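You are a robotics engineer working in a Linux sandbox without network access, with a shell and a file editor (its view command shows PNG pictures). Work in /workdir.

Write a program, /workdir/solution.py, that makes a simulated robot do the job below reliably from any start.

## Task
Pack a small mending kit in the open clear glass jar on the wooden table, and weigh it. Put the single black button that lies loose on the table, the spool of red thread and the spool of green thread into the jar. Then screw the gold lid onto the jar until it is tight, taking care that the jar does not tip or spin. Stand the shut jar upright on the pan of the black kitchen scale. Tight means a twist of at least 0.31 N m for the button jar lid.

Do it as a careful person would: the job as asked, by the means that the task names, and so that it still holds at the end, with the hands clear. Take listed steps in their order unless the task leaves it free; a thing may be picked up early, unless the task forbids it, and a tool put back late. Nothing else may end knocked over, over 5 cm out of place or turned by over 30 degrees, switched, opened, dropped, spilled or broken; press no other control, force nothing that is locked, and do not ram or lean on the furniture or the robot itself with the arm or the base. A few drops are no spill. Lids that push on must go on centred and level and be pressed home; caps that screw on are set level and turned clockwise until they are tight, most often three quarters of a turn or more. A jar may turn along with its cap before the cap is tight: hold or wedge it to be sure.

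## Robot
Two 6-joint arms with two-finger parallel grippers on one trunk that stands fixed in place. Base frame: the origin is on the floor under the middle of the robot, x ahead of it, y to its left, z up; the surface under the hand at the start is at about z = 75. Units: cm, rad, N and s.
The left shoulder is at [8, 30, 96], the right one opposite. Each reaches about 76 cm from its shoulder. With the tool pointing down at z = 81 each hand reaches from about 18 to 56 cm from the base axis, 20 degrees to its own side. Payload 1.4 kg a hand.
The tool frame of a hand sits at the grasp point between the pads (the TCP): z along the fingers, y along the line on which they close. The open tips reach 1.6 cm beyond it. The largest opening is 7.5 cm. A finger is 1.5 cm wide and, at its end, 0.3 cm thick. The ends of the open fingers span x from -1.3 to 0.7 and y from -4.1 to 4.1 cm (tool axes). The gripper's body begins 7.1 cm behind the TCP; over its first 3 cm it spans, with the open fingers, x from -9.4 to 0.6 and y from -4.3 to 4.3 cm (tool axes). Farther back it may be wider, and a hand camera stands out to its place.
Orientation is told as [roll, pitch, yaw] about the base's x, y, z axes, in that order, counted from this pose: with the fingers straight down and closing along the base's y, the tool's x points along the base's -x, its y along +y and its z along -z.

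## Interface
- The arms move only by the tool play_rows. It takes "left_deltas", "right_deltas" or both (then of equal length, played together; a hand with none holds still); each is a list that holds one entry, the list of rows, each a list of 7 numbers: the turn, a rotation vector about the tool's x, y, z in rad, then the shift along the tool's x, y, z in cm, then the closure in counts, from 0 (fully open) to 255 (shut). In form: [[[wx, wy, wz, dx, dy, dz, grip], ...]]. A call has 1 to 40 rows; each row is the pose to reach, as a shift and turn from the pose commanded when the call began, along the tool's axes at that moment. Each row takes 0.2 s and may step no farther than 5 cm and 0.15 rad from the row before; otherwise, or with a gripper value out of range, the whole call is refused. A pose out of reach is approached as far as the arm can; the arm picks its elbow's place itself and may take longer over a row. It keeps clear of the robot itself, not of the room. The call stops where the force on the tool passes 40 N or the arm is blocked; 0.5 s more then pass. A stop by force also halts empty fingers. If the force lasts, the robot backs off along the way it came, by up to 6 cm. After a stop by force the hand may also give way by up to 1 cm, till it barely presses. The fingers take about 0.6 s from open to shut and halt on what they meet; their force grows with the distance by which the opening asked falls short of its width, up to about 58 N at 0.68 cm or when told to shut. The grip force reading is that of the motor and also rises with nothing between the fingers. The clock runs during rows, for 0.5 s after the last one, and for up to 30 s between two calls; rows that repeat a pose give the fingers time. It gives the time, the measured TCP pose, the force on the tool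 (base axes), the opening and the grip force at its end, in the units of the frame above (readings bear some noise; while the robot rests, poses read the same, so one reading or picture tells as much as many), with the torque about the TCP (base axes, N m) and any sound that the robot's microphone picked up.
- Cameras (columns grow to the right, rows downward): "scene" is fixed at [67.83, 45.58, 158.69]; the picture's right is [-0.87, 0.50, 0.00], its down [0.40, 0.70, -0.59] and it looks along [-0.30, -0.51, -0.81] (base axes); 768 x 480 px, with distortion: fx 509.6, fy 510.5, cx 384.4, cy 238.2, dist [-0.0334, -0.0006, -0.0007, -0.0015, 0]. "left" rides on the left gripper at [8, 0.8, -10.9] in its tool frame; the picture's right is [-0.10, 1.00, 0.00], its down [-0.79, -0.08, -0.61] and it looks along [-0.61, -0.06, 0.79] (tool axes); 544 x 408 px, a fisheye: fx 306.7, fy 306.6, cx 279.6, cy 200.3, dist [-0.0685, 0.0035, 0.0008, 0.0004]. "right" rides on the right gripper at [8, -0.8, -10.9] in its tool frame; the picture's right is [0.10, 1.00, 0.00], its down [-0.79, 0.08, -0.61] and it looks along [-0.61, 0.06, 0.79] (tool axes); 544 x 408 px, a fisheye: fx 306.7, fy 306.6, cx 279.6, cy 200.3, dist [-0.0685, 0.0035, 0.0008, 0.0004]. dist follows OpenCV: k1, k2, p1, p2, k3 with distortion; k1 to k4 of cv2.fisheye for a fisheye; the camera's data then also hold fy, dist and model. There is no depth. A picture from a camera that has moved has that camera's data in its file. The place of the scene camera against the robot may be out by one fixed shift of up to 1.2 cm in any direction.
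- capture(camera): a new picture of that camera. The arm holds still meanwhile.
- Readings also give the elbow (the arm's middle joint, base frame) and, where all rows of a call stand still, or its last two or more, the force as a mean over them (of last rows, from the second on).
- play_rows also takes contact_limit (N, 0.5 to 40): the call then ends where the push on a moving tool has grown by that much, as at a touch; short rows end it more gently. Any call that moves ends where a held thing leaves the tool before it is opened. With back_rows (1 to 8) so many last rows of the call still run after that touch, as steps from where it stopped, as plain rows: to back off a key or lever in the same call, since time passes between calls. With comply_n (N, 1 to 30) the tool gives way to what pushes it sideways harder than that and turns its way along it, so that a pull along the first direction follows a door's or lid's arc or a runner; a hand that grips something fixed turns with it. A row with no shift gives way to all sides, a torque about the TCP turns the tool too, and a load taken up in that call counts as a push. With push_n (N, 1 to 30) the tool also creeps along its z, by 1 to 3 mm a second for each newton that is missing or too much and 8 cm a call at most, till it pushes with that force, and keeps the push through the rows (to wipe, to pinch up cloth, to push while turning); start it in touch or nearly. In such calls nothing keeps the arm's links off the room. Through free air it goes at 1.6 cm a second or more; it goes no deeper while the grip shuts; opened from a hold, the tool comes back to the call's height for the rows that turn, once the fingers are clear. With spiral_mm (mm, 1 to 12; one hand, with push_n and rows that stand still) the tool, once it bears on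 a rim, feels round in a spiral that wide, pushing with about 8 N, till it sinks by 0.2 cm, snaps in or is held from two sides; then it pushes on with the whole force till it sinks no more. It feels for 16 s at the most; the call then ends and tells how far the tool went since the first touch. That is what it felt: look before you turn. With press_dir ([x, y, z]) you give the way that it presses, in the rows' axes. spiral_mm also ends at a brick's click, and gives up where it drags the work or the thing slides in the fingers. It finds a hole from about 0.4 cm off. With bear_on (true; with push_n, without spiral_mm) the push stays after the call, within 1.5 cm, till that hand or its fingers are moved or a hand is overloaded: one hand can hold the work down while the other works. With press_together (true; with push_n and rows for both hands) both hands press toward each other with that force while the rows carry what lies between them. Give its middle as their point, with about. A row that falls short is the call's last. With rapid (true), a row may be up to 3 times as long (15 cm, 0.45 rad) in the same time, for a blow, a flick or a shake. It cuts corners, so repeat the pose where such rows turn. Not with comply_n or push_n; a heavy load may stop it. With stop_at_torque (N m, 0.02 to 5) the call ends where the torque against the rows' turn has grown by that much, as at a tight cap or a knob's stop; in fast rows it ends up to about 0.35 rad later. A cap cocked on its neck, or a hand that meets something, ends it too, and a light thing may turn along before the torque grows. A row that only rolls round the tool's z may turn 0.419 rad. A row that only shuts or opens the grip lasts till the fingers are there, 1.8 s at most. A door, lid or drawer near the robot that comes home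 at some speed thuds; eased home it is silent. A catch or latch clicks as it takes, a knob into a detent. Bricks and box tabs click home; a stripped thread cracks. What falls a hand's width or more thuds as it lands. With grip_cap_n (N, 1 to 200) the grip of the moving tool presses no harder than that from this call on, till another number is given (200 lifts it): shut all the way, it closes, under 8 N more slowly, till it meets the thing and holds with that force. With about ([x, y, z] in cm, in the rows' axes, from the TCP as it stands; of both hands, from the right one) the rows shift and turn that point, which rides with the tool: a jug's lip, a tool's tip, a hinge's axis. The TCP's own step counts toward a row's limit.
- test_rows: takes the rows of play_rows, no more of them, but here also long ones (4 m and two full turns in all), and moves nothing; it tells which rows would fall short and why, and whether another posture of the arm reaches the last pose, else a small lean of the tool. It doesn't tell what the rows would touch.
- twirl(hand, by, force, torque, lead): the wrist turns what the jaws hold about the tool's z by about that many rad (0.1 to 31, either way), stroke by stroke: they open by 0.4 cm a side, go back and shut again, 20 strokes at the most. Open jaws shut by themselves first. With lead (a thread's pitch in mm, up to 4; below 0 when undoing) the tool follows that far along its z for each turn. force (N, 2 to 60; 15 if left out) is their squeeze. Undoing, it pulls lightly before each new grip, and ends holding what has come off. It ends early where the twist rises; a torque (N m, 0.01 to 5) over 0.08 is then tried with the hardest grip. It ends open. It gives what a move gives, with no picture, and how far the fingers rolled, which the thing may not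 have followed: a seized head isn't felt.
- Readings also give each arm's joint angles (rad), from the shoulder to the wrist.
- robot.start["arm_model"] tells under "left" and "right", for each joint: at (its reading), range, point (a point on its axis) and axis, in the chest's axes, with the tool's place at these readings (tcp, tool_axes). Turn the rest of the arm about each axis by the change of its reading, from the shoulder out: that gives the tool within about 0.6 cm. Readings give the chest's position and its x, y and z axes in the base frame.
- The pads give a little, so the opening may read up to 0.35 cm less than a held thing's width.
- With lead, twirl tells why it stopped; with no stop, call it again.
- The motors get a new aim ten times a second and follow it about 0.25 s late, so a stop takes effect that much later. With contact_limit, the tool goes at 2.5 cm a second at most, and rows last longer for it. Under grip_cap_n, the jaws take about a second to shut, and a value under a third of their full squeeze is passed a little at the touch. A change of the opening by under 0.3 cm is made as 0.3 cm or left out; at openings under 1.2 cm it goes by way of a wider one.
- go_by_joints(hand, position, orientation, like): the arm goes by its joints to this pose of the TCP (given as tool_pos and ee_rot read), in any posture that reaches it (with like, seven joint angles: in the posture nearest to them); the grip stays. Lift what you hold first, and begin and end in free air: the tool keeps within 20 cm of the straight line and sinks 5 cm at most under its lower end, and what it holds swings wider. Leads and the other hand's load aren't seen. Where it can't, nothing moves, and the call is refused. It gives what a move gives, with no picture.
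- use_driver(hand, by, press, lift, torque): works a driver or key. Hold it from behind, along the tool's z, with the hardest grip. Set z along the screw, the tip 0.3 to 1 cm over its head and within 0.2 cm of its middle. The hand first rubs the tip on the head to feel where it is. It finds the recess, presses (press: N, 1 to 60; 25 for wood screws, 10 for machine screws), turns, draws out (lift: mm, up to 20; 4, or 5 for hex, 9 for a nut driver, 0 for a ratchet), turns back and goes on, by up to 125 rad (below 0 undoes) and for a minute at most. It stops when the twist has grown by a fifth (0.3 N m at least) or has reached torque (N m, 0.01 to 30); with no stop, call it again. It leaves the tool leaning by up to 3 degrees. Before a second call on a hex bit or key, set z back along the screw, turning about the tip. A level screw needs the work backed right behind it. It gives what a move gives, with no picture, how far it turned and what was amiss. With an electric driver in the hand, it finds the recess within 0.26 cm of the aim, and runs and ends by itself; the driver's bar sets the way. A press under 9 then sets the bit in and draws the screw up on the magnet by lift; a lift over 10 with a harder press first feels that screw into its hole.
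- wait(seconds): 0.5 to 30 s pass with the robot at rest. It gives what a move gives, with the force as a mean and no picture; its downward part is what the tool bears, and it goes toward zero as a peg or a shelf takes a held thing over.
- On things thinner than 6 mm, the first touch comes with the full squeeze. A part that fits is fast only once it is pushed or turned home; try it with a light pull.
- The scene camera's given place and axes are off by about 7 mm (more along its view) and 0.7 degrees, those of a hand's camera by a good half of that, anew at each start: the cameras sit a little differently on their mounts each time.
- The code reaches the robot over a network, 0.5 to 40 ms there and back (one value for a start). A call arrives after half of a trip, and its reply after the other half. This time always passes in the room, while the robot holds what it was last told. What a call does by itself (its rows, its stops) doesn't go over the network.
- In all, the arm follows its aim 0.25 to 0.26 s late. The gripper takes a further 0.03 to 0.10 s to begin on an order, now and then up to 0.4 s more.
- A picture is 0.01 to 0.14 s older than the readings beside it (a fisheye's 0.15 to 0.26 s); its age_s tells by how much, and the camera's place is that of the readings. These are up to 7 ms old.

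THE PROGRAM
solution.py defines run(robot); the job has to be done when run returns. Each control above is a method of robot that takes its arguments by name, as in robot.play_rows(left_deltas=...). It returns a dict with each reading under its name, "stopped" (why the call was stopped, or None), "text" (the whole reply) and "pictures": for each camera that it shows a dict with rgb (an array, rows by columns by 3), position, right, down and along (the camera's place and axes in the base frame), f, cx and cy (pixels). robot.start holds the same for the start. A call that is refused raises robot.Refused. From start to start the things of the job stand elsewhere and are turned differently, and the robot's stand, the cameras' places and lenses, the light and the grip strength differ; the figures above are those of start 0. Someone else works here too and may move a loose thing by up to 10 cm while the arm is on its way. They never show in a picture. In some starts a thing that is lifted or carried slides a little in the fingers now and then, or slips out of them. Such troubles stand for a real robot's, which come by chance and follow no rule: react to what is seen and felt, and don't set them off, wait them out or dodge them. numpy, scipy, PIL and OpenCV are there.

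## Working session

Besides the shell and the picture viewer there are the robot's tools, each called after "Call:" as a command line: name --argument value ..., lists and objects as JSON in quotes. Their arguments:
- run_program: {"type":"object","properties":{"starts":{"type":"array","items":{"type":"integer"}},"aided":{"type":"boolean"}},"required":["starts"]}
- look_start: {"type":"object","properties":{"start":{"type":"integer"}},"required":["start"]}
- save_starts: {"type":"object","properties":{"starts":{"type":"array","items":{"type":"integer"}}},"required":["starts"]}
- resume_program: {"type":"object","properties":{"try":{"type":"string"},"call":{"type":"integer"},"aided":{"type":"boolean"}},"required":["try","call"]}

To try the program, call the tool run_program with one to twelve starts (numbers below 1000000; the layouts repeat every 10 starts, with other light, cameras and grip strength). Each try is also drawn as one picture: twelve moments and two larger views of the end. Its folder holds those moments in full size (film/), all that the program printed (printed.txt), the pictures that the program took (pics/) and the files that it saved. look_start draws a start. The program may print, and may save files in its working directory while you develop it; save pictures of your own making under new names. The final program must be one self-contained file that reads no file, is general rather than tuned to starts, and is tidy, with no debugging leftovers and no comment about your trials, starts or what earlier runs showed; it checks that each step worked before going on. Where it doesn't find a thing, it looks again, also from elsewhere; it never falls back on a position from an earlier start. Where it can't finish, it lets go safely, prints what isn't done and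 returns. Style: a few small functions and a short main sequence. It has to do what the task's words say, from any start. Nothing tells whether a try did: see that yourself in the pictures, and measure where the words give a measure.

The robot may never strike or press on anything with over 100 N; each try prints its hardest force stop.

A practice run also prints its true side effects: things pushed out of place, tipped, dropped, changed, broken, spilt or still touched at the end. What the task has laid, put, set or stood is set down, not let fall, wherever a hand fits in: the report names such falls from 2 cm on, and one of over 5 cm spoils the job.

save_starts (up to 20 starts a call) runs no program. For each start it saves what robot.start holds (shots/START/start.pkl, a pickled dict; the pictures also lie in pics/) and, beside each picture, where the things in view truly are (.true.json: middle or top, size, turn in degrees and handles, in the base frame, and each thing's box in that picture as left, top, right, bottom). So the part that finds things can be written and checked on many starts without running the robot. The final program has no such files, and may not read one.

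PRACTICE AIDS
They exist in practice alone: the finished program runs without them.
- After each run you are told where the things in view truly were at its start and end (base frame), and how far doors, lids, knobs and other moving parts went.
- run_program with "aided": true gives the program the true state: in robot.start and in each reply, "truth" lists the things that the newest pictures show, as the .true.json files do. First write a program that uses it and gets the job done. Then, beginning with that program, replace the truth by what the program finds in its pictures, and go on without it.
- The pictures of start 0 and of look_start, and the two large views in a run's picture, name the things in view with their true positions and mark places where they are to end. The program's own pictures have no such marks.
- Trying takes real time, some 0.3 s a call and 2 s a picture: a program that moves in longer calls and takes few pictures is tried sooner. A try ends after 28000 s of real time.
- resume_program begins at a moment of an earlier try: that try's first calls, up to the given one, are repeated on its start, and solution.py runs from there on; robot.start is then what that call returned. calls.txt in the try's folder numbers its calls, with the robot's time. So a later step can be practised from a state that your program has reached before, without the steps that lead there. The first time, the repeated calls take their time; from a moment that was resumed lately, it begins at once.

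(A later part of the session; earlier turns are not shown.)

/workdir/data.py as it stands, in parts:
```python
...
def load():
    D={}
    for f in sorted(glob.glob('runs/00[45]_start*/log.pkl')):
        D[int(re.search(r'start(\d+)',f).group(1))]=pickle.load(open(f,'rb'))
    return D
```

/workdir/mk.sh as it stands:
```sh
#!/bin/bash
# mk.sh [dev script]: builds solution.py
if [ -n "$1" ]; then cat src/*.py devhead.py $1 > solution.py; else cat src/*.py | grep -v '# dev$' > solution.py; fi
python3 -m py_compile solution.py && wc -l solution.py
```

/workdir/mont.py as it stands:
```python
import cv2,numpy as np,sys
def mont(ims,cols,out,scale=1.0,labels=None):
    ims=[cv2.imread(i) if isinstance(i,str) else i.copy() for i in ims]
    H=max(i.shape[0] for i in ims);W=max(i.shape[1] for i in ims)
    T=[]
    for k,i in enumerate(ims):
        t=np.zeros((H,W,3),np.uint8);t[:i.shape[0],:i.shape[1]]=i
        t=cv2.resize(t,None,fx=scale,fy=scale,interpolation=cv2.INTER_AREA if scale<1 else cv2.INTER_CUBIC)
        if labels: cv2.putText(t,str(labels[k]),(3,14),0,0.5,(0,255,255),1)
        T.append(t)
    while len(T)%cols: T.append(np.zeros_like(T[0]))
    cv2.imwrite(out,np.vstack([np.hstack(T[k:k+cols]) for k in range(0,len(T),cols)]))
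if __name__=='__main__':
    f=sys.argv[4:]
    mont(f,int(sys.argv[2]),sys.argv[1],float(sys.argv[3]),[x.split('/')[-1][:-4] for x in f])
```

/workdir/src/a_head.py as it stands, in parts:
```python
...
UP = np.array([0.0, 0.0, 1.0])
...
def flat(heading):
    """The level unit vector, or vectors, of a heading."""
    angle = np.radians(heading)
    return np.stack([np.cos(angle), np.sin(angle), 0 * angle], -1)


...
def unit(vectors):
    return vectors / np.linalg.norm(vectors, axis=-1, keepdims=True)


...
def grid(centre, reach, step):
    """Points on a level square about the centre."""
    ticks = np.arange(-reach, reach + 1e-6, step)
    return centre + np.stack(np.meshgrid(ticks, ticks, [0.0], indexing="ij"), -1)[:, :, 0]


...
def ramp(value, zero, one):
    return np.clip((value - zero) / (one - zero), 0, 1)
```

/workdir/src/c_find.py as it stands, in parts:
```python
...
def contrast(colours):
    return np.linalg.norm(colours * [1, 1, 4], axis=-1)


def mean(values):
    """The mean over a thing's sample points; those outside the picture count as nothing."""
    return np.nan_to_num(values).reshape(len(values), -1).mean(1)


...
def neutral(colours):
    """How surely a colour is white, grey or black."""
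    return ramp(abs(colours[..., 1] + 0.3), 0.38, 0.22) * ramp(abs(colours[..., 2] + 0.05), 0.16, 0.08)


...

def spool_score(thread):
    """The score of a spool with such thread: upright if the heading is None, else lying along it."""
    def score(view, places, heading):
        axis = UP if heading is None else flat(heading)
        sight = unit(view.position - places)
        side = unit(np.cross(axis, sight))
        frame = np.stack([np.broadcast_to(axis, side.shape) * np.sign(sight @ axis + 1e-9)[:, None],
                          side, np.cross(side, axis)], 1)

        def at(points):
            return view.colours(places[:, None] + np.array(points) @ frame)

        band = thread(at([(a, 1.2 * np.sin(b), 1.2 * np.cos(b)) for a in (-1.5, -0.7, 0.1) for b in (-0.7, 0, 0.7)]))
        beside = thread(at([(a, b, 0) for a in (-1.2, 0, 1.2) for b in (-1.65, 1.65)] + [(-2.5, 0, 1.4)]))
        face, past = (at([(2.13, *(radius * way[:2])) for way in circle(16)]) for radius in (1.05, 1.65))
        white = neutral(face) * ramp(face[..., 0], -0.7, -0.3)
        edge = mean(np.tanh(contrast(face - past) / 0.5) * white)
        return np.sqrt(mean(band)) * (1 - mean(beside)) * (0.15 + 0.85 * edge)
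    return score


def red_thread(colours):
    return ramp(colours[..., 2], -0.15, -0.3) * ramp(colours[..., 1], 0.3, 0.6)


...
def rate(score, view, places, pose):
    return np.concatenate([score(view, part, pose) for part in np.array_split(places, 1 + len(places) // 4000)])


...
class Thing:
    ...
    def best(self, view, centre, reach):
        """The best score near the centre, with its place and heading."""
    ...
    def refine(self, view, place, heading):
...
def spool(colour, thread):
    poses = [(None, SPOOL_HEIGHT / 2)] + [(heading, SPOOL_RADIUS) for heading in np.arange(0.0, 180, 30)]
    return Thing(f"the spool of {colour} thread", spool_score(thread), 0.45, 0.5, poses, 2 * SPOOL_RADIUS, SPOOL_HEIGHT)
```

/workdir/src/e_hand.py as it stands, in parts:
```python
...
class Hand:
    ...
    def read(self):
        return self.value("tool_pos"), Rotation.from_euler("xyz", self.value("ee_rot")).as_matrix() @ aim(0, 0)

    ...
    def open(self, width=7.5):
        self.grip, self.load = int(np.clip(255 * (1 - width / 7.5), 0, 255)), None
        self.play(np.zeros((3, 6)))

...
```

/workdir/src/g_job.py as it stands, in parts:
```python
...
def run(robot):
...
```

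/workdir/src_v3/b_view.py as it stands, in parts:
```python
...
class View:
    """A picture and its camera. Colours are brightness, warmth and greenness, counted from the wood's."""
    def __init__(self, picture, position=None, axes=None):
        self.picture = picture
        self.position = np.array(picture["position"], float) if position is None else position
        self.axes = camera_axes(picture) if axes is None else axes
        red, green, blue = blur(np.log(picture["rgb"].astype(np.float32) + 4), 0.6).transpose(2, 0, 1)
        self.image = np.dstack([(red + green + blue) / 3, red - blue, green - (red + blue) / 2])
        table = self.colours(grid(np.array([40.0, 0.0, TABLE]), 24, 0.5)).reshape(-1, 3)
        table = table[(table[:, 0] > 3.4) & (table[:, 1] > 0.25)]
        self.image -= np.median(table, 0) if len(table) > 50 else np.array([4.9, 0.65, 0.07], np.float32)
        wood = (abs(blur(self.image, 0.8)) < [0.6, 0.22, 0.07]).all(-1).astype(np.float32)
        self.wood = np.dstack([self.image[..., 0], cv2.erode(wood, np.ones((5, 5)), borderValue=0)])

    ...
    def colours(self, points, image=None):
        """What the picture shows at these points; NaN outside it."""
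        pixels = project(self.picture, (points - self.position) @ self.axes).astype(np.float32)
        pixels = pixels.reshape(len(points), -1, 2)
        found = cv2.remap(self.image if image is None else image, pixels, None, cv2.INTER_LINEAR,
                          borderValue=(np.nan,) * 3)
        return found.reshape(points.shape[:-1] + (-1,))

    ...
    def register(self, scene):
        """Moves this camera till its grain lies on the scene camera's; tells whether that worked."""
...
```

View /workdir/v/a.png

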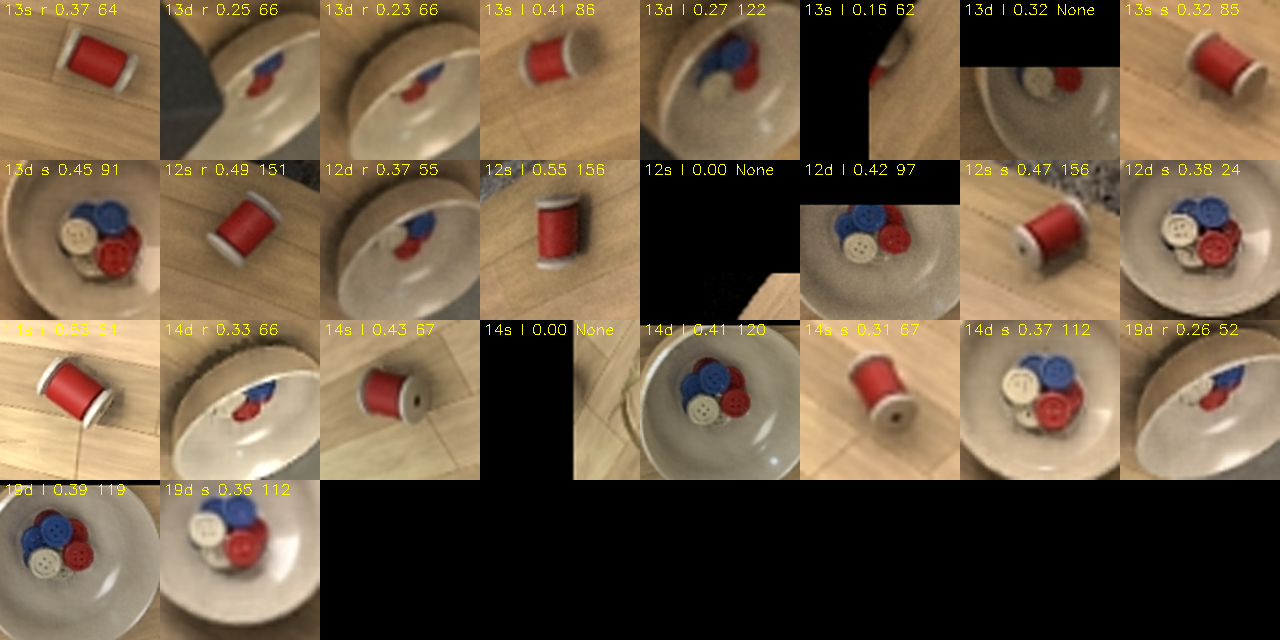

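```bash
cd /workdir && cat > t23.py <<'E'
# dataset of all captures of aided runs with registered poses
import sys,os,pickle,glob
ns={}; exec(''.join(open(f).read() for f in sorted(glob.glob('/workdir/src/*.py')))+open('/workdir/devhead.py').read(),ns); globals().update(ns); ns['trace']=lambda *a:0
out=[]
for d in sorted(glob.glob('runs/'+sys.argv[1])):
    L=pickle.load(open(d+'/log.pkl','rb')); caps=[(i+1,*list(l['r']['pictures'].items())[0],l['r'].get('truth')) for i,l in enumerate(L) if l['name']=='capture']
    scene=View(caps[0][2])
    for n,cam,pic,T in caps:
        T=T['things'] if isinstance(T,dict) else T
        S=[(t['centre'],t.get('tilt')) for t in T if t['name']=='thread spool' and 76<t['centre'][2]<77.25]
        if not S or (n>135 and '024' not in d): continue
        v=View(pic)
        if cam!='scene' and not v.register(scene): continue
        out.append(dict(run=d[5:],n=n,cam=cam,pic=pic,p=v.position,a=v.axes,T=T))
pickle.dump(out,open(sys.argv[2],'wb')); print(len(out))
E
python3 t23.py '024*' /tmp/d1.pkl & python3 t23.py '023*' /tmp/d2.pkl; wait
python3 - <<'E'
def between(f,a,b,new):
    s=open(f).read(); i=s.index(a); j=s.index(b,i); open(f,'w').write(s[:i]+new+s[j:])
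between('/workdir/src/c_find.py','def spool_score','def red_thread','''def spool_score(thread, view, places, heading):
    """The spool is upright if the heading is None, and else lies along it."""
    axis, sight = UP if heading is None else flat(heading), unit(view.position - places)
    side = unit(np.cross(axis, sight))
    frame = np.stack([np.sign(sight @ axis + 1e-9)[:, None] * axis, side, np.cross(side, axis)], 1)

    def at(lengths, radius, angles):
        points = [(length, radius * np.sin(angle), radius * np.cos(angle)) for length in lengths for angle in np.radians(angles)]
        return view.colours(places[:, None] + np.array(points) @ frame)

    def white(colours):
        return neutral(colours) * ramp(colours[..., 0], -0.7, -0.3)

    alone = 1 - mean(thread(np.hstack([at((-1.2, 0, 1.2), 1.65, (-90, 90)), at([-2.5], 1.4, [0])])))
    if heading is None:
        face, past = (at([2.13], radius, np.arange(0, 360, 22.5)) for radius in (1.05, 1.65))
        edge = mean(np.tanh(contrast(face - past) / 0.5) * white(face))
        return alone * np.sqrt(mean(thread(at((-1.5, -0.7, 0.1), 1.2, (-40, 0, 40))))) * (0.15 + 0.85 * edge)
    band = mean(thread(at(np.linspace(-1.4, 1.2, 5), 1.2, (-50, 0, 50))))
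    rims, beyond = at((-2.0, 2.0), 1.4, (-45, 0, 45)), at([-2.9], 1.4, (-30, 0, 30))
    return 0.8 * alone * band ** 3 * mean(1 - thread(rims)) * (0.6 + 0.4 * mean(white(rims))) * (1 - 0.6 * mean(white(beyond)))


''')
s=open('/workdir/src/c_find.py').read(); open('/workdir/src/c_find.py','w').write(s.replace('spool_score(thread), 0.45','partial(spool_score, thread), 0.45'))
E
cat > t24.py <<'E'
import sys,os,pickle,glob
ns={}; exec(''.join(open(f).read() for f in sorted(glob.glob('/workdir/src/*.py')))+open('/workdir/devhead.py').read(),ns); globals().update(ns); ns['trace']=lambda *a:0
D=pickle.load(open(sys.argv[1],'rb')); U=[];Ly=[];F=[]
for d in D:
    v=View(d['pic'],d['p'],d['a']); S=[t for t in d['T'] if t['name']=='thread spool']
    for t in S:
        if not 76<t['centre'][2]<77.25: continue
        res=[]
        for col,th in(('r',red_thread),('g',green_thread)):
            a=spool(col,th); P=a.poses; a.poses=P[:1]; u=a.best(v,np.array(t['centre']),4); a.poses=P[1:]; l=a.best(v,np.array(t['centre']),4); res.append((u[0],l[0],l[2]))
        u,l,h=max(res,key=lambda r:max(r[:2]))
        if max(u,l)>0.2: (Ly if t['tilt']>45 else U).append((d['run'][4:],d['n'],d['cam'][0],round(u,2),round(l,2),int(h),t['yaw']))
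    if d['n']<25:
        for col,th in(('r',red_thread),('g',green_thread)):
            a=spool(col,th); P=grid(np.array([50,-4,76.4]),42,0.5).reshape(-1,3); P=P[np.min([np.linalg.norm((P-t['centre'])[:,:2],axis=1) for t in S],0)>8]
            P=P[th(np.nan_to_num(v.colours(P[:,None]))[:,0])>0.3]
            if len(P):
                s,h=max(((rate(a.score,v,P,h),h) for h,_ in a.poses[1:]),key=lambda x:x[0].max()); r=a.refine(v,P[s.argmax()],h); F.append((round(r[0],2),col,d['cam'][0],r[1][:2].round().tolist()))
print('LYING',*Ly,sep='\n'); print('upright n',len(U),'lying wins:',[u[:5] for u in U if u[4]>u[3] and u[4]>0.35]); print('false',sorted(F,reverse=True)[:8])
E
python3 t24.py /tmp/d1.pkl > /tmp/o1.txt & python3 t24.py /tmp/d2.pkl > /tmp/o2.txt; wait; sed 's/np.float64//g; s/np.float32//g' /tmp/o1.txt /tmp/o2.txt
```

```text
153
209
LYING
('start12', 78, 'r', (0.25), (0.62), 154, -113.0)
('start12', 88, 'l', (0.24), (0.51), 152, -113.0)
('start12', 95, 's', (0.27), (0.41), 155, -113.0)
('start12', 101, 'r', (0.39), (0.63), 155, -113.0)
('start12', 121, 'r', (0.22), (0.14), 120, 37.0)
('start12', 138, 'r', (0.22), (0.12), 127, 37.0)
('start12', 147, 'r', (0.69), (0.31), 24, 38.0)
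('start12', 151, 'r', (0.56), (0.26), 125, 38.0)
('start12', 154, 'r', (0.26), (0.1), 127, 38.0)
('start12', 157, 'r', (0.31), (0.12), 122, 38.0)
('start12', 161, 'r', (0.38), (0.22), 146, 38.0)
('start12', 170, 'l', (0.3), (0.46), 153, 38.0)
('start12', 191, 'r', (0.55), (0.22), 152, 35.0)
('start12', 201, 'l', (0.34), (0.46), 95, 35.0)
('start12', 205, 'l', (0.33), (0.16), 127, 35.0)
('start12', 212, 'r', (0.51), (0.26), 123, 35.0)
('start12', 215, 'r', (0.27), (0.03), 88, 35.0)
('start12', 220, 'r', (0.3), (0.12), 121, 35.0)
('start12', 223, 'r', (0.36), (0.01), 53, 35.0)
('start12', 231, 'l', (0.35), (0.35), 85, 36.0)
('start12', 242, 'r', (0.54), (0.31), 125, 36.0)
('start12', 247, 'r', (0.34), (0.35), 56, 36.0)
('start12', 249, 'r', (0.34), (0.01), 146, 36.0)
('start12', 346, 's', (0.26), (0.01), 112, 45.0)
('start12', 350, 'r', (0.38), (0.13), 25, 45.0)
('start12', 354, 'r', (0.42), (0.03), 65, 45.0)
('start12', 364, 'l', (0.21), (0.2), 117, 45.0)
('start12', 367, 's', (0.25), (0.01), 112, 45.0)
('start12', 368, 's', (0.25), (0.01), 112, 45.0)
('start13', 76, 'r', (0.27), (0.46), 82, -9.0)
('start13', 86, 'l', (0.3), (0.33), 82, -9.0)
('start13', 93, 's', (0.28), (0.15), 82, -9.0)
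('start13', 99, 'r', (0.32), (0.54), 83, -9.0)
('start13', 103, 'r', (0.2), (0.38), 85, -9.0)
('start13', 126, 'r', (0.21), (0.02), 83, -9.0)
('start13', 129, 'r', (0.29), (0.22), 82, -9.0)
('start13', 132, 'r', (0.27), (0.24), 23, -9.0)
('start13', 135, 'r', (0.3), (0.24), 82, -9.0)
('start13', 169, 'r', (0.27), (0.5), 83, -9.0)
('start13', 179, 'l', (0.3), (0.32), 82, -9.0)
('start13', 186, 's', (0.29), (0.16), 82, -9.0)
('start13', 209, 'r', (0.25), (0.04), 87, -9.0)
('start13', 211, 'r', (0.28), (0.23), 82, -9.0)
('start13', 215, 'r', (0.28), (0.23), 82, -9.0)
('start13', 217, 'r', (0.3), (0.23), 82, -9.0)
('start13', 221, 'r', (0.18), (0.21), 82, -9.0)
('start13', 223, 'r', (0.29), (0.27), 82, -9.0)
('start13', 236, 'r', (0.18), (0.23), 82, -9.0)
('start13', 239, 'r', (0.3), (0.28), 82, -9.0)
('start13', 242, 'r', (0.29), (0.27), 82, -9.0)
('start13', 253, 'r', (0.18), (0.23), 82, -9.0)
('start13', 260, 'r', (0.29), (0.25), 82, -9.0)
('start13', 270, 'r', (0.16), (0.21), 82, -9.0)
('start13', 286, 'r', (0.16), (0.24), 82, -9.0)
('start13', 292, 'r', (0.3), (0.23), 82, -9.0)
('start13', 302, 'r', (0.16), (0.22), 82, -9.0)
('start13', 309, 'r', (0.3), (0.27), 82, -9.0)
('start13', 319, 'r', (0.16), (0.22), 82, -9.0)
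('start13', 325, 'r', (0.3), (0.22), 82, -9.0)
('start13', 331, 'r', (0.15), (0.23), 84, -9.0)
('start13', 335, 'r', (0.16), (0.23), 82, -9.0)
('start13', 338, 'r', (0.29), (0.27), 82, -9.0)
('start13', 340, 'r', (0.3), (0.22), 82, -9.0)
('start13', 346, 'r', (0.14), (0.25), 84, -9.0)
('start14', 82, 'r', (0.24), (0.43), 63, 156.0)
('start14', 92, 'l', (0.23), (0.37), 66, 156.0)
('start14', 99, 's', (0.28), (0.2), 62, 156.0)
('start14', 105, 'r', (0.46), (0.77), 66, 156.0)
('start14', 110, 'r', (0.39), (0.71), 62, 156.0)
('start19', 127, 'r', (0.27), (0.44), 125, 45.0)
('start19', 131, 'r', (0.33), (0.39), 143, 45.0)
('start19', 134, 'r', (0.27), (0.59), 127, 45.0)
('start19', 138, 'r', (0.28), (0.47), 142, 45.0)
('start19', 141, 'r', (0.45), (0.23), -2, 45.0)
('start19', 149, 'l', (0.16), (0.55), 126, 45.0)
('start19', 221, 'r', (0.33), (0.61), 122, 33.0)
('start19', 226, 'r', (0.24), (0.22), 122, 33.0)
('start19', 229, 'r', (0.27), (0.23), 122, 33.0)
('start19', 239, 'r', (0.34), (0.6), 126, 33.0)
('start19', 242, 'r', (0.27), (0.66), 125, 33.0)
('start19', 244, 'r', (0.23), (0.08), 124, 33.0)
('start19', 253, 'r', (0.33), (0.61), 123, 33.0)
('start19', 259, 'r', (0.31), (0.7), 125, 33.0)
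('start19', 264, 'r', (0.23), (0.13), 2, 33.0)
('start19', 274, 'r', (0.36), (0.6), 125, 33.0)
('start19', 278, 'r', (0.31), (0.51), 127, 33.0)
('start19', 281, 'r', (0.23), (0.07), 28, 33.0)
('start19', 289, 'r', (0.33), (0.6), 125, 33.0)
('start19', 292, 'r', (0.36), (0.59), 126, 33.0)
('start19', 295, 'r', (0.21), (0.02), 121, 33.0)
('start19', 304, 'r', (0.33), (0.61), 127, 33.0)
('start19', 307, 'r', (0.27), (0.68), 124, 33.0)
('start19', 310, 'r', (0.29), (0.08), 87, 33.0)
('start19', 321, 'r', (0.33), (0.59), 121, 33.0)
('start19', 325, 'r', (0.33), (0.58), 123, 33.0)
('start19', 328, 'r', (0.17), (0.28), 125, 33.0)
('start19', 337, 'r', (0.33), (0.6), 122, 33.0)
('start19', 340, 'r', (0.31), (0.39), 127, 33.0)
('start19', 344, 'r', (0.24), (0.3), 125, 33.0)
('start19', 352, 'r', (0.33), (0.59), 123, 33.0)
('start19', 355, 'r', (0.33), (0.41), 125, 33.0)
('start19', 358, 'r', (0.24), (0.08), 127, 33.0)
upright n 66 lying wins: []
false [((0.21), 'r', 'r', [60.0, -10.0]), ((0.18), 'r', 's', [60.0, -9.0]), ((0.16), 'g', 's', [80.0, -37.0]), ((0.15), 'r', 's', [64.0, -20.0]), ((0.15), 'r', 'r', [60.0, -21.0]), ((0.14), 'r', 's', [70.0, -16.0]), ((0.14), 'r', 's', [69.0, -17.0]), ((0.12), 'g', 's', [85.0, -38.0])]
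LYING
upright n 147 lying wins: []
false [((0.23), 'r', 's', [72.0, -20.0]), ((0.21), 'r', 'r', [60.0, -10.0]), ((0.18), 'r', 's', [70.0, -19.0]), ((0.18), 'r', 's', [70.0, -27.0]), ((0.18), 'r', 's', [60.0, -9.0]), ((0.18), 'g', 's', [89.0, -20.0]), ((0.18), 'g', 's', [87.0, -37.0]), ((0.14), 'r', 's', [69.0, -17.0])]
```

```bash
cd /workdir && sed -i 's/return 0.8 \* alone \* band/return alone * band/' src/c_find.py && (python3 t24.py /tmp/d2.pkl | grep -v "^('start" | sed 's/np.float64//g' ); grep -h "find the lid\|sight" runs/024_start1[39]/trace.txt | head -20 | cut -c1-90; python3 - <<'E'
import pickle,numpy as np,cv2
from mont import mont
C=[];N=[]
for run,a,b in(('024_start13',186,202),('024_start19',187,215),('024_start12',208,235),('024_start14',220,250)):
    L=pickle.load(open(f'runs/{run}/log.pkl','rb'))
    c=[(i+1,l['r']['pictures']['left']['rgb']) for i,l in enumerate(L) if l['name']=='capture' and 'left' in l['r']['pictures'] and a<i+1<b][:2]
    for n,im in c: C.append(im[:300,110:450,::-1].copy()); N.append(f'{run[-2:]} {n}')
mont(C,4,'v/a.png',1,N)
E
```

```text
LYING
upright n 147 lying wins: [('start16', 34, 'r', (0.38), np.float32(0.42)), ('start16', 66, 'r', (0.34), np.float32(0.38))]
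false [(np.float32(0.29), 'r', 's', [72.0, -20.0]), (np.float32(0.26), 'r', 'r', [60.0, -10.0]), (np.float32(0.23), 'r', 's', [70.0, -19.0]), (np.float32(0.23), 'r', 's', [70.0, -27.0]), (np.float32(0.23), 'r', 's', [60.0, -9.0]), (np.float32(0.22), 'g', 's', [89.0, -20.0]), (np.float32(0.22), 'g', 's', [87.0, -37.0]), (np.float32(0.17), 'r', 's', [69.0, -17.0])]
#23 t30 find the lid 0.75 [35.03 20.44 76.45] None 32
#147 t214 find the lid 0.64 [34.98 20.85 76.45] None 2.50
#151 t218 sight 0.56 [-0.41 0.13 0.42]
#186 t276 find the lid 0.72 [34.63 12.45 76.45] None 42
#192 t289 find the lid 0.80 [34.58 12.59 76.45] None 2.50
#196 t293 sight 0.76 [-0.34 0.45 0.44]
#351 t490 sight 0.75 [-0.20 0.95 0.49]
#367 t508 sight 0.68 [-0.44 -0.04 0.18]
#382 t526 sight 0.66 [1.85 -1.38 1.79]
#410 t560 sight 0.59 [1.88 -0.62 -0.70]
#421 t576 sight 0.78 [-0.84 1.30 0.56]
#439 t597 sight 0.77 [-0.18 0.27 -0.06]
#450 t612 sight 0.72 [-1.49 0.24 -0.04]
#459 t623 sight 0.57 [-2.29 1.43 -0.32]
#23 t31 find the lid 0.71 [39.21 13.16 76.45] None 32
#149 t215 find the lid 0.66 [39.61 13.22 76.45] None 2.50
#153 t219 sight 0.63 [0.50 -0.38 -1.07]
#187 t277 find the lid 0.71 [37.23 9.95 76.45] None 42
#208 t309 find the lid 0.64 [37.00 10.25 76.45] None 2.50
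#212 t313 sight 0.78 [-0.17 -0.11 -0.34]
```

View /workdir/v/a.png

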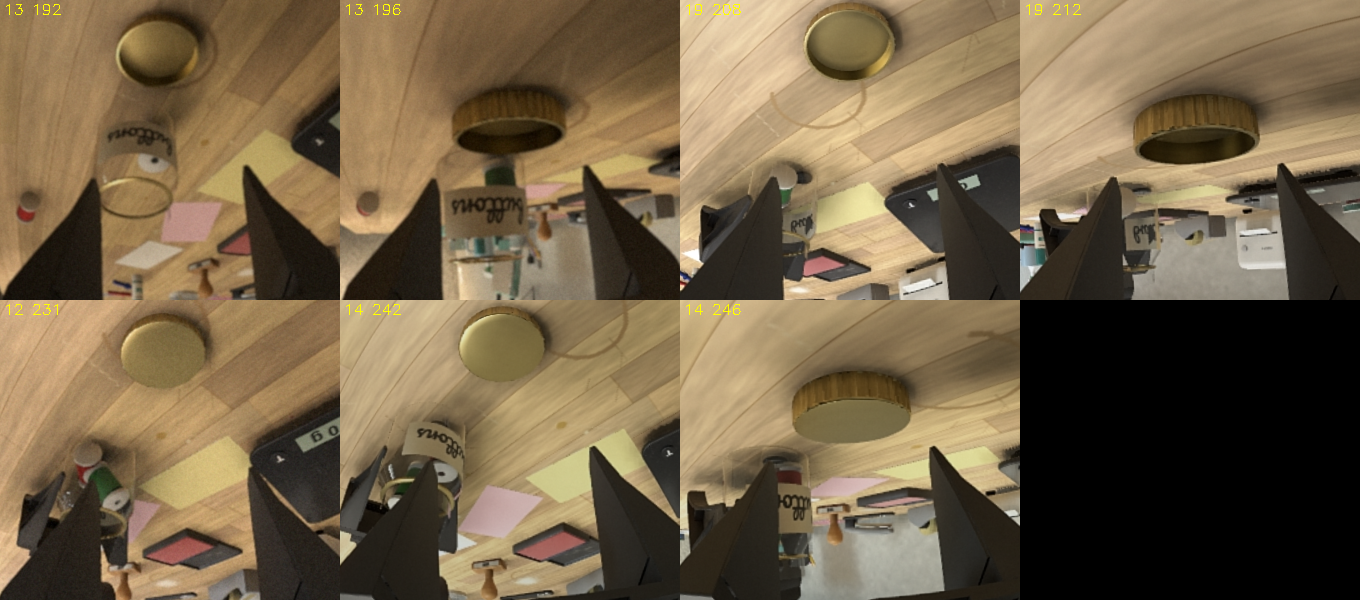

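```bash
cd /workdir; ./mk.sh x0.py
```

```text
1116 solution.py
```

Call:
run_program --starts '[20,21,22,23,24,25,26,27,28,29]'

```text
start 20: the program ran to its end; ended at 354 s after 259 calls; force stops 0; side effects: none; picture: runs/025_start20/film.png
truly, at the start (base frame, cm): button middle [29.3, -6.5, 75.2], turned 44.0 degrees; button jar middle [43.1, 1.0, 79.9], turned -104.0 degrees; thread spool middle [47.7, -27.2, 77.1], turned 169.0 degrees; thread spool middle [38.0, -19.4, 77.1], turned -147.0 degrees; kitchen scale pan top [69.8, 4.8, 76.8], turned -96.0 degrees; button middle [53.7, 24.0, 76.6], turned 116.0 degrees; button middle [54.3, 25.1, 76.2], turned 5.0 degrees; button middle [53.7, 24.0, 75.9], turned 180.0 degrees; button dish middle [55.0, 24.0, 77.1], turned -180.0 degrees; button middle [54.3, 22.9, 76.2], turned -69.0 degrees; button middle [55.7, 25.1, 76.6], turned 79.0 degrees; button middle [55.7, 25.1, 75.9], turned -106.0 degrees; button middle [55.7, 22.9, 76.6], turned 42.0 degrees; button middle [56.3, 24.0, 76.2], turned -32.0 degrees; blank card middle [55.0, -38.0, 75.0], turned -102.0 degrees; blank card middle [56.2, -23.5, 75.0], turned -71.0 degrees
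truly, at the end (base frame, cm): button middle [69.7, 4.0, 77.4], turned 49.0 degrees; button jar middle [69.7, 5.0, 81.7], turned -83.0 degrees; thread spool middle [71.0, 5.9, 79.5], turned -139.0 degrees; thread spool middle [69.4, 4.6, 83.8], turned -106.0 degrees; kitchen scale pan top [69.8, 4.8, 76.8], turned -96.0 degrees; button middle [53.7, 24.0, 76.6], turned 116.0 degrees; button middle [54.3, 25.1, 76.2], turned 5.0 degrees; blank card middle [55.0, -38.0, 75.0], turned -102.0 degrees; button dish middle [55.0, 24.0, 77.1], turned -180.0 degrees; button middle [54.3, 22.9, 76.2], turned -69.0 degrees; button middle [55.7, 25.1, 76.6], turned 79.0 degrees; glue stick middle [57.0, -50.0, 79.8], turned -180.0 degrees; button middle [55.7, 25.1, 75.9], turned -106.0 degrees; button middle [55.7, 22.9, 76.6], turned 42.0 degrees; button middle [56.3, 24.0, 76.2], turned -32.0 degrees; blank card middle [56.2, -23.5, 75.0], turned -71.0 degrees
truly, parts that move: kitchen scale tare button slides from 0 (shut) to 2 (open) mm: -0 at the start, -0 to -0 on the way, -0 at the end; label printer power button slides from 0 (shut) to 2 (open) mm: -0 at the start, -0 to -0 on the way, -0 at the end

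start 21: the program ran to its end; ended at 344 s after 255 calls; force stops 0; side effects: none; picture: runs/025_start21/film.png
truly, at the start (base frame, cm): button middle [28.6, -16.9, 75.2], turned 157.0 degrees; button jar middle [40.7, 0.9, 79.9], turned 133.0 degrees; thread spool middle [47.1, -18.0, 77.1], turned 128.0 degrees; thread spool middle [29.6, -23.9, 77.1], turned 110.0 degrees; kitchen scale pan top [69.8, 14.8, 76.8], turned -96.0 degrees; button jar lid middle [41.0, 20.0, 75.7], turned -180.0 degrees; button middle [53.7, 34.0, 76.6], turned 116.0 degrees; button middle [53.7, 34.0, 75.9], turned 180.0 degrees; button middle [54.3, 32.9, 76.2], turned -69.0 degrees; button dish middle [55.0, 34.0, 77.1], turned -180.0 degrees; button middle [54.3, 35.1, 76.2], turned 5.0 degrees; button middle [55.7, 32.9, 76.6], turned 42.0 degrees; blank card middle [55.0, -28.0, 75.0], turned -102.0 degrees; button middle [55.7, 35.1, 76.6], turned 79.0 degrees; button middle [56.3, 34.0, 76.2], turned -32.0 degrees; glue stick middle [57.0, -40.0, 79.8], turned -180.0 degrees
truly, at the end (base frame, cm): button middle [69.3, 15.2, 77.4], turned 149.0 degrees; button jar middle [69.7, 14.8, 81.7], turned 157.0 degrees; thread spool middle [68.8, 14.7, 79.7], turned -171.0 degrees; thread spool middle [69.7, 14.3, 84.0], turned -177.0 degrees; kitchen scale pan top [69.8, 14.8, 76.8], turned -96.0 degrees; button middle [53.7, 34.0, 76.6], turned 116.0 degrees; glue stick middle [57.0, -40.0, 79.8], turned -180.0 degrees; button middle [54.3, 35.1, 76.2], turned 5.0 degrees; button middle [54.3, 32.9, 76.2], turned -69.0 degrees; button dish middle [55.0, 34.0, 77.1], turned -180.0 degrees; button middle [55.7, 35.1, 76.6], turned 79.0 degrees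; button middle [55.7, 32.9, 76.6], turned 42.0 degrees; blank card middle [55.0, -28.0, 75.0], turned -102.0 degrees; button middle [56.3, 34.0, 76.2], turned -32.0 degrees; plotter pen middle [56.7, -46.4, 75.8], turned -103.0 degrees; plotter pen middle [57.9, -54.6, 75.8], turned 96.0 degrees
truly, parts that move: kitchen scale tare button slides from 0 (shut) to 2 (open) mm: -0 at the start, -0 to -0 on the way, -0 at the end; label printer power button slides from 0 (shut) to 2 (open) mm: -0 at the start, -0 to -0 on the way, -0 at the end

start 22: the program ran to its end; ended at 346 s after 282 calls; force stops 0; side effects: none; picture: runs/025_start22/film.png
truly, at the start (base frame, cm): button middle [22.4, -21.6, 75.2], turned 33.0 degrees; button jar middle [41.3, -12.4, 79.9], turned 83.0 degrees; thread spool middle [27.6, -9.9, 77.1], turned -178.0 degrees; thread spool middle [30.9, -25.8, 77.1], turned -11.0 degrees; kitchen scale pan top [64.8, 4.8, 76.8], turned -96.0 degrees; button middle [48.7, 24.0, 76.6], turned 116.0 degrees; button middle [49.3, 25.1, 76.2], turned 5.0 degrees; button middle [48.7, 24.0, 75.9], turned 180.0 degrees; button dish middle [50.0, 24.0, 77.1], turned -180.0 degrees; button middle [50.7, 25.1, 76.6], turned 79.0 degrees; button middle [49.3, 22.9, 76.2], turned -69.0 degrees; button middle [50.7, 25.1, 75.9], turned -106.0 degrees; button middle [50.7, 22.9, 76.6], turned 42.0 degrees; button middle [51.3, 24.0, 76.2], turned -32.0 degrees; blank card middle [50.0, -38.0, 75.0], turned -102.0 degrees; blank card middle [51.2, -23.5, 75.0], turned -71.0 degrees
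truly, at the end (base frame, cm): button middle [63.1, 3.1, 77.4], turned 61.0 degrees; button jar middle [64.4, 4.1, 81.7], turned 116.0 degrees; thread spool middle [63.9, 5.8, 79.3], turned 158.0 degrees; thread spool middle [64.3, 3.5, 83.4], turned 58.0 degrees; kitchen scale pan top [64.8, 4.8, 76.8], turned -96.0 degrees; button middle [48.7, 24.0, 76.6], turned 116.0 degrees; blank card middle [50.0, -38.0, 75.0], turned -102.0 degrees; button middle [49.3, 25.1, 76.2], turned 5.0 degrees; glue stick middle [52.0, -50.0, 79.8], turned -180.0 degrees; button dish middle [50.0, 24.0, 77.1], turned -180.0 degrees; button middle [49.3, 22.9, 76.2], turned -69.0 degrees; button middle [50.7, 25.1, 76.6], turned 79.0 degrees; button middle [50.7, 25.1, 75.9], turned -106.0 degrees; button middle [50.7, 22.9, 76.6], turned 42.0 degrees; button middle [51.3, 24.0, 76.2], turned -32.0 degrees; blank card middle [51.2, -23.5, 75.0], turned -71.0 degrees
truly, parts that move: kitchen scale tare button slides from 0 (shut) to 2 (open) mm: -0 at the start, -0 to -0 on the way, -0 at the end; label printer power button slides from 0 (shut) to 2 (open) mm: -0 at the start, -0 to -0 on the way, -0 at the end

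start 23: the program ran to its end; ended at 338 s after 253 calls; force stops 0; side effects: none; picture: runs/025_start23/film.png
truly, at the start (base frame, cm): button middle [19.1, -1.9, 75.2], turned -65.0 degrees; button jar middle [37.2, 3.3, 79.9], turned -161.0 degrees; thread spool middle [35.5, -12.1, 77.1], turned -161.0 degrees; thread spool middle [35.0, -27.3, 77.1], turned -86.0 degrees; kitchen scale pan top [64.8, 14.8, 76.8], turned -96.0 degrees; button middle [48.7, 34.0, 76.6], turned 116.0 degrees; button middle [49.3, 32.9, 76.2], turned -69.0 degrees; button jar lid middle [36.0, 20.0, 75.7], turned -180.0 degrees; button middle [48.7, 34.0, 75.9], turned 180.0 degrees; button dish middle [50.0, 34.0, 77.1], turned -180.0 degrees; blank card middle [50.0, -28.0, 75.0], turned -102.0 degrees; button middle [50.7, 32.9, 76.6], turned 42.0 degrees; button middle [49.3, 35.1, 76.2], turned 5.0 degrees; button middle [50.7, 35.1, 76.6], turned 79.0 degrees; glue stick middle [52.0, -40.0, 79.8], turned -180.0 degrees; button middle [51.3, 34.0, 76.2], turned -32.0 degrees
truly, at the end (base frame, cm): button middle [64.3, 17.1, 77.4], turned -153.0 degrees; button jar middle [63.7, 15.1, 81.7], turned -141.0 degrees; thread spool middle [64.2, 15.1, 79.6], turned -134.0 degrees; thread spool middle [63.4, 14.5, 83.8], turned -23.0 degrees; kitchen scale pan top [64.8, 14.8, 76.8], turned -96.0 degrees; glue stick middle [52.0, -40.0, 79.8], turned -180.0 degrees; button middle [48.7, 34.0, 76.6], turned 116.0 degrees; button middle [48.7, 34.0, 75.9], turned 180.0 degrees; button middle [49.3, 35.1, 76.2], turned 5.0 degrees; button middle [49.3, 32.9, 76.2], turned -69.0 degrees; button dish middle [50.0, 34.0, 77.1], turned -180.0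 degrees; button middle [50.7, 35.1, 76.6], turned 79.0 degrees; button middle [50.7, 32.9, 76.6], turned 42.0 degrees; button middle [50.7, 35.1, 75.9], turned -106.0 degrees; button middle [51.3, 34.0, 76.2], turned -32.0 degrees; blank card middle [50.0, -28.0, 75.0], turned -102.0 degrees
truly, parts that move: kitchen scale tare button slides from 0 (shut) to 2 (open) mm: -0 at the start, -0 to -0 on the way, -0 at the end; label printer power button slides from 0 (shut) to 2 (open) mm: -0 at the start, -0 to -0 on the way, -0 at the end

start 24: the program ran to its end; ended at 373 s after 273 calls; force stops 0; side effects: none; picture: runs/025_start24/film.png
truly, at the start (base frame, cm): button middle [37.1, -3.4, 75.2], turned -117.0 degrees; button jar middle [40.3, -10.2, 79.9], turned 172.0 degrees; thread spool middle [37.5, -20.5, 77.1], turned 94.0 degrees; thread spool middle [47.5, -20.5, 77.1], turned -18.0 degrees; kitchen scale pan top [69.8, 9.8, 76.8], turned -96.0 degrees; button middle [53.7, 29.0, 76.6], turned 116.0 degrees; button middle [53.7, 29.0, 75.9], turned 180.0 degrees; button middle [54.3, 30.1, 76.2], turned 5.0 degrees; button middle [54.3, 27.9, 76.2], turned -69.0 degrees; button dish middle [55.0, 29.0, 77.1], turned -180.0 degrees; button jar lid middle [41.0, 15.0, 75.7], turned -180.0 degrees; button middle [55.7, 30.1, 76.6], turned 79.0 degrees; button middle [55.7, 27.9, 76.6], turned 42.0 degrees; blank card middle [55.0, -33.0, 75.0], turned -102.0 degrees; button middle [56.3, 29.0, 76.2], turned -32.0 degrees; blank card middle [56.2, -18.5, 75.0], turned -71.0 degrees
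truly, at the end (base frame, cm): button middle [69.5, 9.3, 77.4], turned -142.0 degrees; button jar middle [70.0, 9.4, 81.7], turned -151.0 degrees; thread spool middle [71.4, 10.2, 79.6], turned 130.0 degrees; thread spool middle [69.6, 9.2, 83.8], turned 36.0 degrees; kitchen scale pan top [69.8, 9.8, 76.8], turned -96.0 degrees; button middle [53.7, 29.0, 76.6], turned 116.0 degrees; button middle [54.3, 30.1, 76.2], turned 5.0 degrees; button dish middle [55.0, 29.0, 77.1], turned -180.0 degrees; button middle [54.3, 27.9, 76.2], turned -69.0 degrees; button middle [55.7, 30.1, 76.6], turned 79.0 degrees; button middle [55.7, 27.9, 76.6], turned 42.0 degrees; glue stick middle [57.0, -45.0, 79.8], turned -180.0 degrees; button middle [56.3, 29.0, 76.2], turned -32.0 degrees; blank card middle [55.0, -33.0, 75.0], turned -102.0 degrees; plotter pen middle [56.7, -51.4, 75.8], turned -103.0 degrees
truly, parts that move: kitchen scale tare button slides from 0 (shut) to 2 (open) mm: -0 at the start, -0 to -0 on the way, -0 at the end

start 25: the program ran to its end; ended at 376 s after 281 calls; force stops 0; side effects: none; picture: runs/025_start25/film.png
truly, at the start (base frame, cm): button middle [33.3, -20.7, 75.2], turned 94.0 degrees; button jar middle [35.5, -8.7, 79.9], turned 22.0 degrees; thread spool middle [49.5, -30.0, 77.1], turned -13.0 degrees; thread spool middle [31.6, -28.4, 77.1], turned -12.0 degrees; kitchen scale pan top [74.8, 4.8, 76.8], turned -96.0 degrees; button middle [58.7, 24.0, 76.6], turned 116.0 degrees; button middle [59.3, 25.1, 76.2], turned 5.0 degrees; button jar lid middle [46.0, 10.0, 75.7], turned -180.0 degrees; button dish middle [60.0, 24.0, 77.1], turned -180.0 degrees; button middle [59.3, 22.9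, 76.2], turned -69.0 degrees; button middle [60.7, 25.1, 76.6], turned 79.0 degrees; blank card middle [60.0, -38.0, 75.0], turned -102.0 degrees; button middle [60.7, 25.1, 75.9], turned -106.0 degrees; button middle [60.7, 22.9, 76.6], turned 42.0 degrees; blank card middle [61.2, -23.5, 75.0], turned -71.0 degrees; button middle [61.3, 24.0, 76.2], turned -32.0 degrees
truly, at the end (base frame, cm): button middle [72.1, 5.3, 77.4], turned 150.0 degrees; button jar middle [73.6, 6.7, 81.7], turned 49.0 degrees; thread spool middle [73.3, 6.4, 78.8], turned 142.0 degrees; thread spool middle [74.1, 7.2, 80.9], turned 162.0 degrees; kitchen scale pan top [74.8, 4.8, 76.8], turned -96.0 degrees; button middle [58.7, 24.0, 76.6], turned 116.0 degrees; button middle [59.3, 25.1, 76.2], turned 5.0 degrees; blank card middle [60.0, -38.0, 75.0], turned -102.0 degrees; button dish middle [60.0, 24.0, 77.1], turned -180.0 degrees; button middle [59.3, 22.9, 76.2], turned -69.0 degrees; button middle [60.7, 25.1, 76.6], turned 79.0 degrees; button middle [60.7, 25.1, 75.9], turned -106.0 degrees; button middle [60.7, 22.9, 76.6], turned 42.0 degrees; glue stick middle [62.0, -50.0, 79.8], turned -180.0 degrees; button middle [61.3, 24.0, 76.2], turned -32.0 degrees; blank card middle [61.2, -23.5, 75.0], turned -71.0 degrees
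truly, parts that move: kitchen scale tare button slides from 0 (shut) to 2 (open) mm: -0 at the start, -0 to -0 on the way, -0 at the end; label printer power button slides from 0 (shut) to 2 (open) mm: -0 at the start, -0 to -0 on the way, -0 at the end
I can't see the button, neither in the jar nor beside it.

start 26: the program ran to its end; ended at 338 s after 254 calls; force stops 0; side effects: none; picture: runs/025_start26/film.png
truly, at the start (base frame, cm): button middle [31.7, -18.6, 75.2], turned -17.0 degrees; button jar middle [37.0, 4.4, 79.9], turned 114.0 degrees; thread spool middle [33.1, -7.2, 77.1], turned 119.0 degrees; thread spool middle [43.6, -24.5, 77.1], turned -92.0 degrees; kitchen scale pan top [69.8, 14.8, 76.8], turned -96.0 degrees; button jar lid middle [41.0, 20.0, 75.7], turned -180.0 degrees; button middle [53.7, 34.0, 76.6], turned 116.0 degrees; button middle [53.7, 34.0, 75.9], turned 180.0 degrees; button middle [54.3, 32.9, 76.2], turned -69.0 degrees; button dish middle [55.0, 34.0, 77.1], turned -180.0 degrees; button middle [54.3, 35.1, 76.2], turned 5.0 degrees; button middle [55.7, 32.9, 76.6], turned 42.0 degrees; blank card middle [55.0, -28.0, 75.0], turned -102.0 degrees; button middle [55.7, 32.9, 75.9], turned -143.0 degrees; button middle [55.7, 35.1, 76.6], turned 79.0 degrees; button middle [56.3, 34.0, 76.2], turned -32.0 degrees
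truly, at the end (base frame, cm): button middle [65.2, 16.0, 77.4], turned -7.0 degrees; button jar middle [66.5, 14.9, 81.7], turned 133.0 degrees; thread spool middle [65.6, 14.8, 78.8], turned 169.0 degrees; thread spool middle [67.5, 15.1, 81.1], turned -38.0 degrees; kitchen scale pan top [69.8, 14.8, 76.8], turned -96.0 degrees; button middle [53.7, 34.0, 76.6], turned 116.0 degrees; button middle [54.3, 35.1, 76.2], turned 5.0 degrees; button middle [54.3, 32.9, 76.2], turned -69.0 degrees; button dish middle [55.0, 34.0, 77.1], turned -180.0 degrees; glue stick middle [57.0, -40.0, 79.8], turned -180.0 degrees; button middle [55.7, 35.1, 76.6], turned 79.0 degrees; button middle [55.7, 32.9, 76.6], turned 42.0 degrees; button middle [55.7, 32.9, 75.9], turned -143.0 degrees; button middle [56.3, 34.0, 76.2], turned -32.0 degrees; blank card middle [55.0, -28.0, 75.0], turned -102.0 degrees; plotter pen middle [56.7, -46.4, 75.8], turned -103.0 degrees
truly, parts that move: kitchen scale tare button slides from 0 (shut) to 2 (open) mm: -0 at the start, -0 to -0 on the way, -0 at the end; label printer power button slides from 0 (shut) to 2 (open) mm: -0 at the start, -0 to -0 on the way, -0 at the end

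start 27: the program ran to its end; ended at 421 s after 305 calls; force stops 0; side effects: none; picture: runs/025_start27/film.png
truly, at the start (base frame, cm): button middle [37.6, -11.6, 75.2], turned 77.0 degrees; button jar middle [37.8, -3.5, 79.9], turned -36.0 degrees; thread spool middle [47.6, -23.9, 77.1], turned 75.0 degrees; thread spool middle [40.9, -33.7, 77.1], turned 75.0 degrees; kitchen scale pan top [74.8, 4.8, 76.8], turned -96.0 degrees; button middle [58.7, 24.0, 76.6], turned 116.0 degrees; button middle [59.3, 25.1, 76.2], turned 5.0 degrees; button dish middle [60.0, 24.0, 77.1], turned -180.0 degrees; button middle [59.3, 22.9, 76.2], turned -69.0 degrees; button jar lid middle [46.0, 10.0, 75.7], turned -180.0 degrees; button middle [60.7, 25.1, 76.6], turned 79.0 degrees; button middle [60.7, 25.1, 75.9], turned -106.0 degrees; button middle [60.7, 22.9, 76.6], turned 42.0 degrees; blank card middle [60.0, -38.0, 75.0], turned -102.0 degrees; button middle [61.3, 24.0, 76.2], turned -32.0 degrees; blank card middle [61.2, -23.5, 75.0], turned -71.0 degrees
truly, at the end (base frame, cm): button middle [70.4, 5.5, 77.4], turned 46.0 degrees; button jar middle [72.4, 5.9, 81.7], turned -16.0 degrees; thread spool middle [73.9, 5.6, 79.3], turned 158.0 degrees; thread spool middle [71.8, 6.0, 83.5], turned 141.0 degrees; kitchen scale pan top [74.8, 4.8, 76.8], turned -96.0 degrees; button middle [58.7, 24.0, 76.6], turned 116.0 degrees; blank card middle [60.0, -38.0, 75.0], turned -102.0 degrees; button middle [59.3, 25.1, 76.2], turned 5.0 degrees; button dish middle [60.0, 24.0, 77.1], turned -180.0 degrees; button middle [59.3, 22.9, 76.2], turned -69.0 degrees; glue stick middle [62.0, -50.0, 79.8], turned -180.0 degrees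; button middle [60.7, 25.1, 76.6], turned 79.0 degrees; button middle [60.7, 25.1, 75.9], turned -106.0 degrees; button middle [60.7, 22.9, 76.6], turned 42.0 degrees; button middle [61.3, 24.0, 76.2], turned -32.0 degrees; blank card middle [61.2, -23.5, 75.0], turned -71.0 degrees
truly, parts that move: kitchen scale tare button slides from 0 (shut) to 2 (open) mm: -0 at the start, -0 to -0 on the way, -0 at the end; label printer power button slides from 0 (shut) to 2 (open) mm: -0 at the start, -0 to -0 on the way, -0 at the end

start 28: the program ran to its end; ended at 369 s after 272 calls; force stops 0; side effects: none; picture: runs/025_start28/film.png
truly, at the start (base frame, cm): button middle [22.0, 7.5, 75.2], turned 132.0 degrees; button jar middle [35.1, 6.7, 79.9], turned -80.0 degrees; thread spool middle [31.7, -23.3, 77.1], turned -35.0 degrees; thread spool middle [22.4, -17.2, 77.1], turned -28.0 degrees; kitchen scale pan top [64.8, 14.8, 76.8], turned -96.0 degrees; button middle [48.7, 34.0, 76.6], turned 116.0 degrees; button middle [49.3, 32.9, 76.2], turned -69.0 degrees; button middle [48.7, 34.0, 75.9], turned 180.0 degrees; button dish middle [50.0, 34.0, 77.1], turned -180.0 degrees; button jar lid middle [36.0, 20.0, 75.7], turned -180.0 degrees; button middle [49.3, 35.1, 76.2], turned 5.0 degrees; button middle [50.7, 32.9, 76.6], turned 42.0 degrees; blank card middle [50.0, -28.0, 75.0], turned -102.0 degrees; button middle [50.7, 35.1, 76.6], turned 79.0 degrees; button middle [51.3, 34.0, 76.2], turned -32.0 degrees; glue stick middle [52.0, -40.0, 79.8], turned -180.0 degrees
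truly, at the end (base frame, cm): button middle [64.7, 14.8, 77.4], turned -157.0 degrees; button jar middle [64.5, 15.0, 81.7], turned -60.0 degrees; thread spool middle [64.3, 14.4, 79.7], turned -12.0 degrees; thread spool middle [64.1, 14.2, 84.0], turned 32.0 degrees; kitchen scale pan top [64.8, 14.8, 76.8], turned -96.0 degrees; button middle [48.7, 34.0, 76.6], turned 116.0 degrees; glue stick middle [52.0, -40.0, 79.8], turned -180.0 degrees; button middle [49.3, 35.1, 76.2], turned 5.0 degrees; button middle [49.3, 32.9, 76.2], turned -69.0 degrees; button dish middle [50.0, 34.0, 77.1], turned -180.0 degrees; button middle [50.7, 35.1, 76.6], turned 79.0 degrees; button middle [50.7, 32.9, 76.6], turned 42.0 degrees; button middle [51.3, 34.0, 76.2], turned -32.0 degrees; plotter pen middle [51.7, -46.4, 75.8], turned -103.0 degrees; blank card middle [50.0, -28.0, 75.0], turned -102.0 degrees; plotter pen middle [52.9, -54.6, 75.8], turned 96.0 degrees
truly, parts that move: kitchen scale tare button slides from 0 (shut) to 2 (open) mm: -0 at the start, -0 to -0 on the way, -0 at the end; label printer power button slides from 0 (shut) to 2 (open) mm: -0 at the start, -0 to -0 on the way, -0 at the end

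start 29: the program ran to its end; ended at 348 s after 266 calls; force stops 0; side effects: none; picture: runs/025_start29/film.png
truly, at the start (base frame, cm): button middle [28.3, 1.9, 75.2], turned -17.0 degrees; button jar middle [47.1, -2.9, 79.9], turned 115.0 degrees; thread spool middle [35.5, -20.1, 77.1], turned 89.0 degrees; thread spool middle [23.1, -26.9, 77.1], turned 86.0 degrees; kitchen scale pan top [69.8, 9.8, 76.8], turned -96.0 degrees; button middle [53.7, 29.0, 76.6], turned 116.0 degrees; button middle [53.7, 29.0, 75.9], turned 180.0 degrees; button middle [54.3, 30.1, 76.2], turned 5.0 degrees; button middle [54.3, 27.9, 76.2], turned -69.0 degrees; button dish middle [55.0, 29.0, 77.1], turned -180.0 degrees; button jar lid middle [41.0, 15.0, 75.7], turned -180.0 degrees; button middle [55.7, 30.1, 76.6], turned 79.0 degrees; button middle [55.7, 27.9, 76.6], turned 42.0 degrees; blank card middle [55.0, -33.0, 75.0], turned -102.0 degrees; button middle [56.3, 29.0, 76.2], turned -32.0 degrees; blank card middle [56.2, -18.5, 75.0], turned -71.0 degrees
truly, at the end (base frame, cm): button middle [67.6, 9.6, 77.4], turned 177.0 degrees; button jar middle [69.7, 9.5, 81.7], turned 145.0 degrees; thread spool middle [68.6, 8.3, 79.7], turned 107.0 degrees; thread spool middle [69.8, 9.8, 83.9], turned 159.0 degrees; kitchen scale pan top [69.8, 9.8, 76.8], turned -96.0 degrees; button middle [53.7, 29.0, 76.6], turned 116.0 degrees; button middle [54.3, 30.1, 76.2], turned 5.0 degrees; button dish middle [55.0, 29.0, 77.1], turned -180.0 degrees; button middle [54.3, 27.9, 76.2], turned -69.0 degrees; button middle [55.7, 30.1, 76.6], turned 79.0 degrees; glue stick middle [57.0, -45.0, 79.8], turned -180.0 degrees; blank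 card middle [55.0, -33.0, 75.0], turned -102.0 degrees; button middle [55.7, 27.9, 76.6], turned 42.0 degrees; button middle [56.3, 29.0, 76.2], turned -32.0 degrees; plotter pen middle [56.7, -51.4, 75.8], turned -103.0 degrees; blank card middle [56.2, -18.5, 75.0], turned -71.0 degrees
truly, parts that move: kitchen scale tare button slides from 0 (shut) to 2 (open) mm: -0 at the start, -0 to -0 on the way, -0 at the end; label printer power button slides from 0 (shut) to 2 (open) mm: -0 at the start, -0 to -0 on the way, -0 at the end
```

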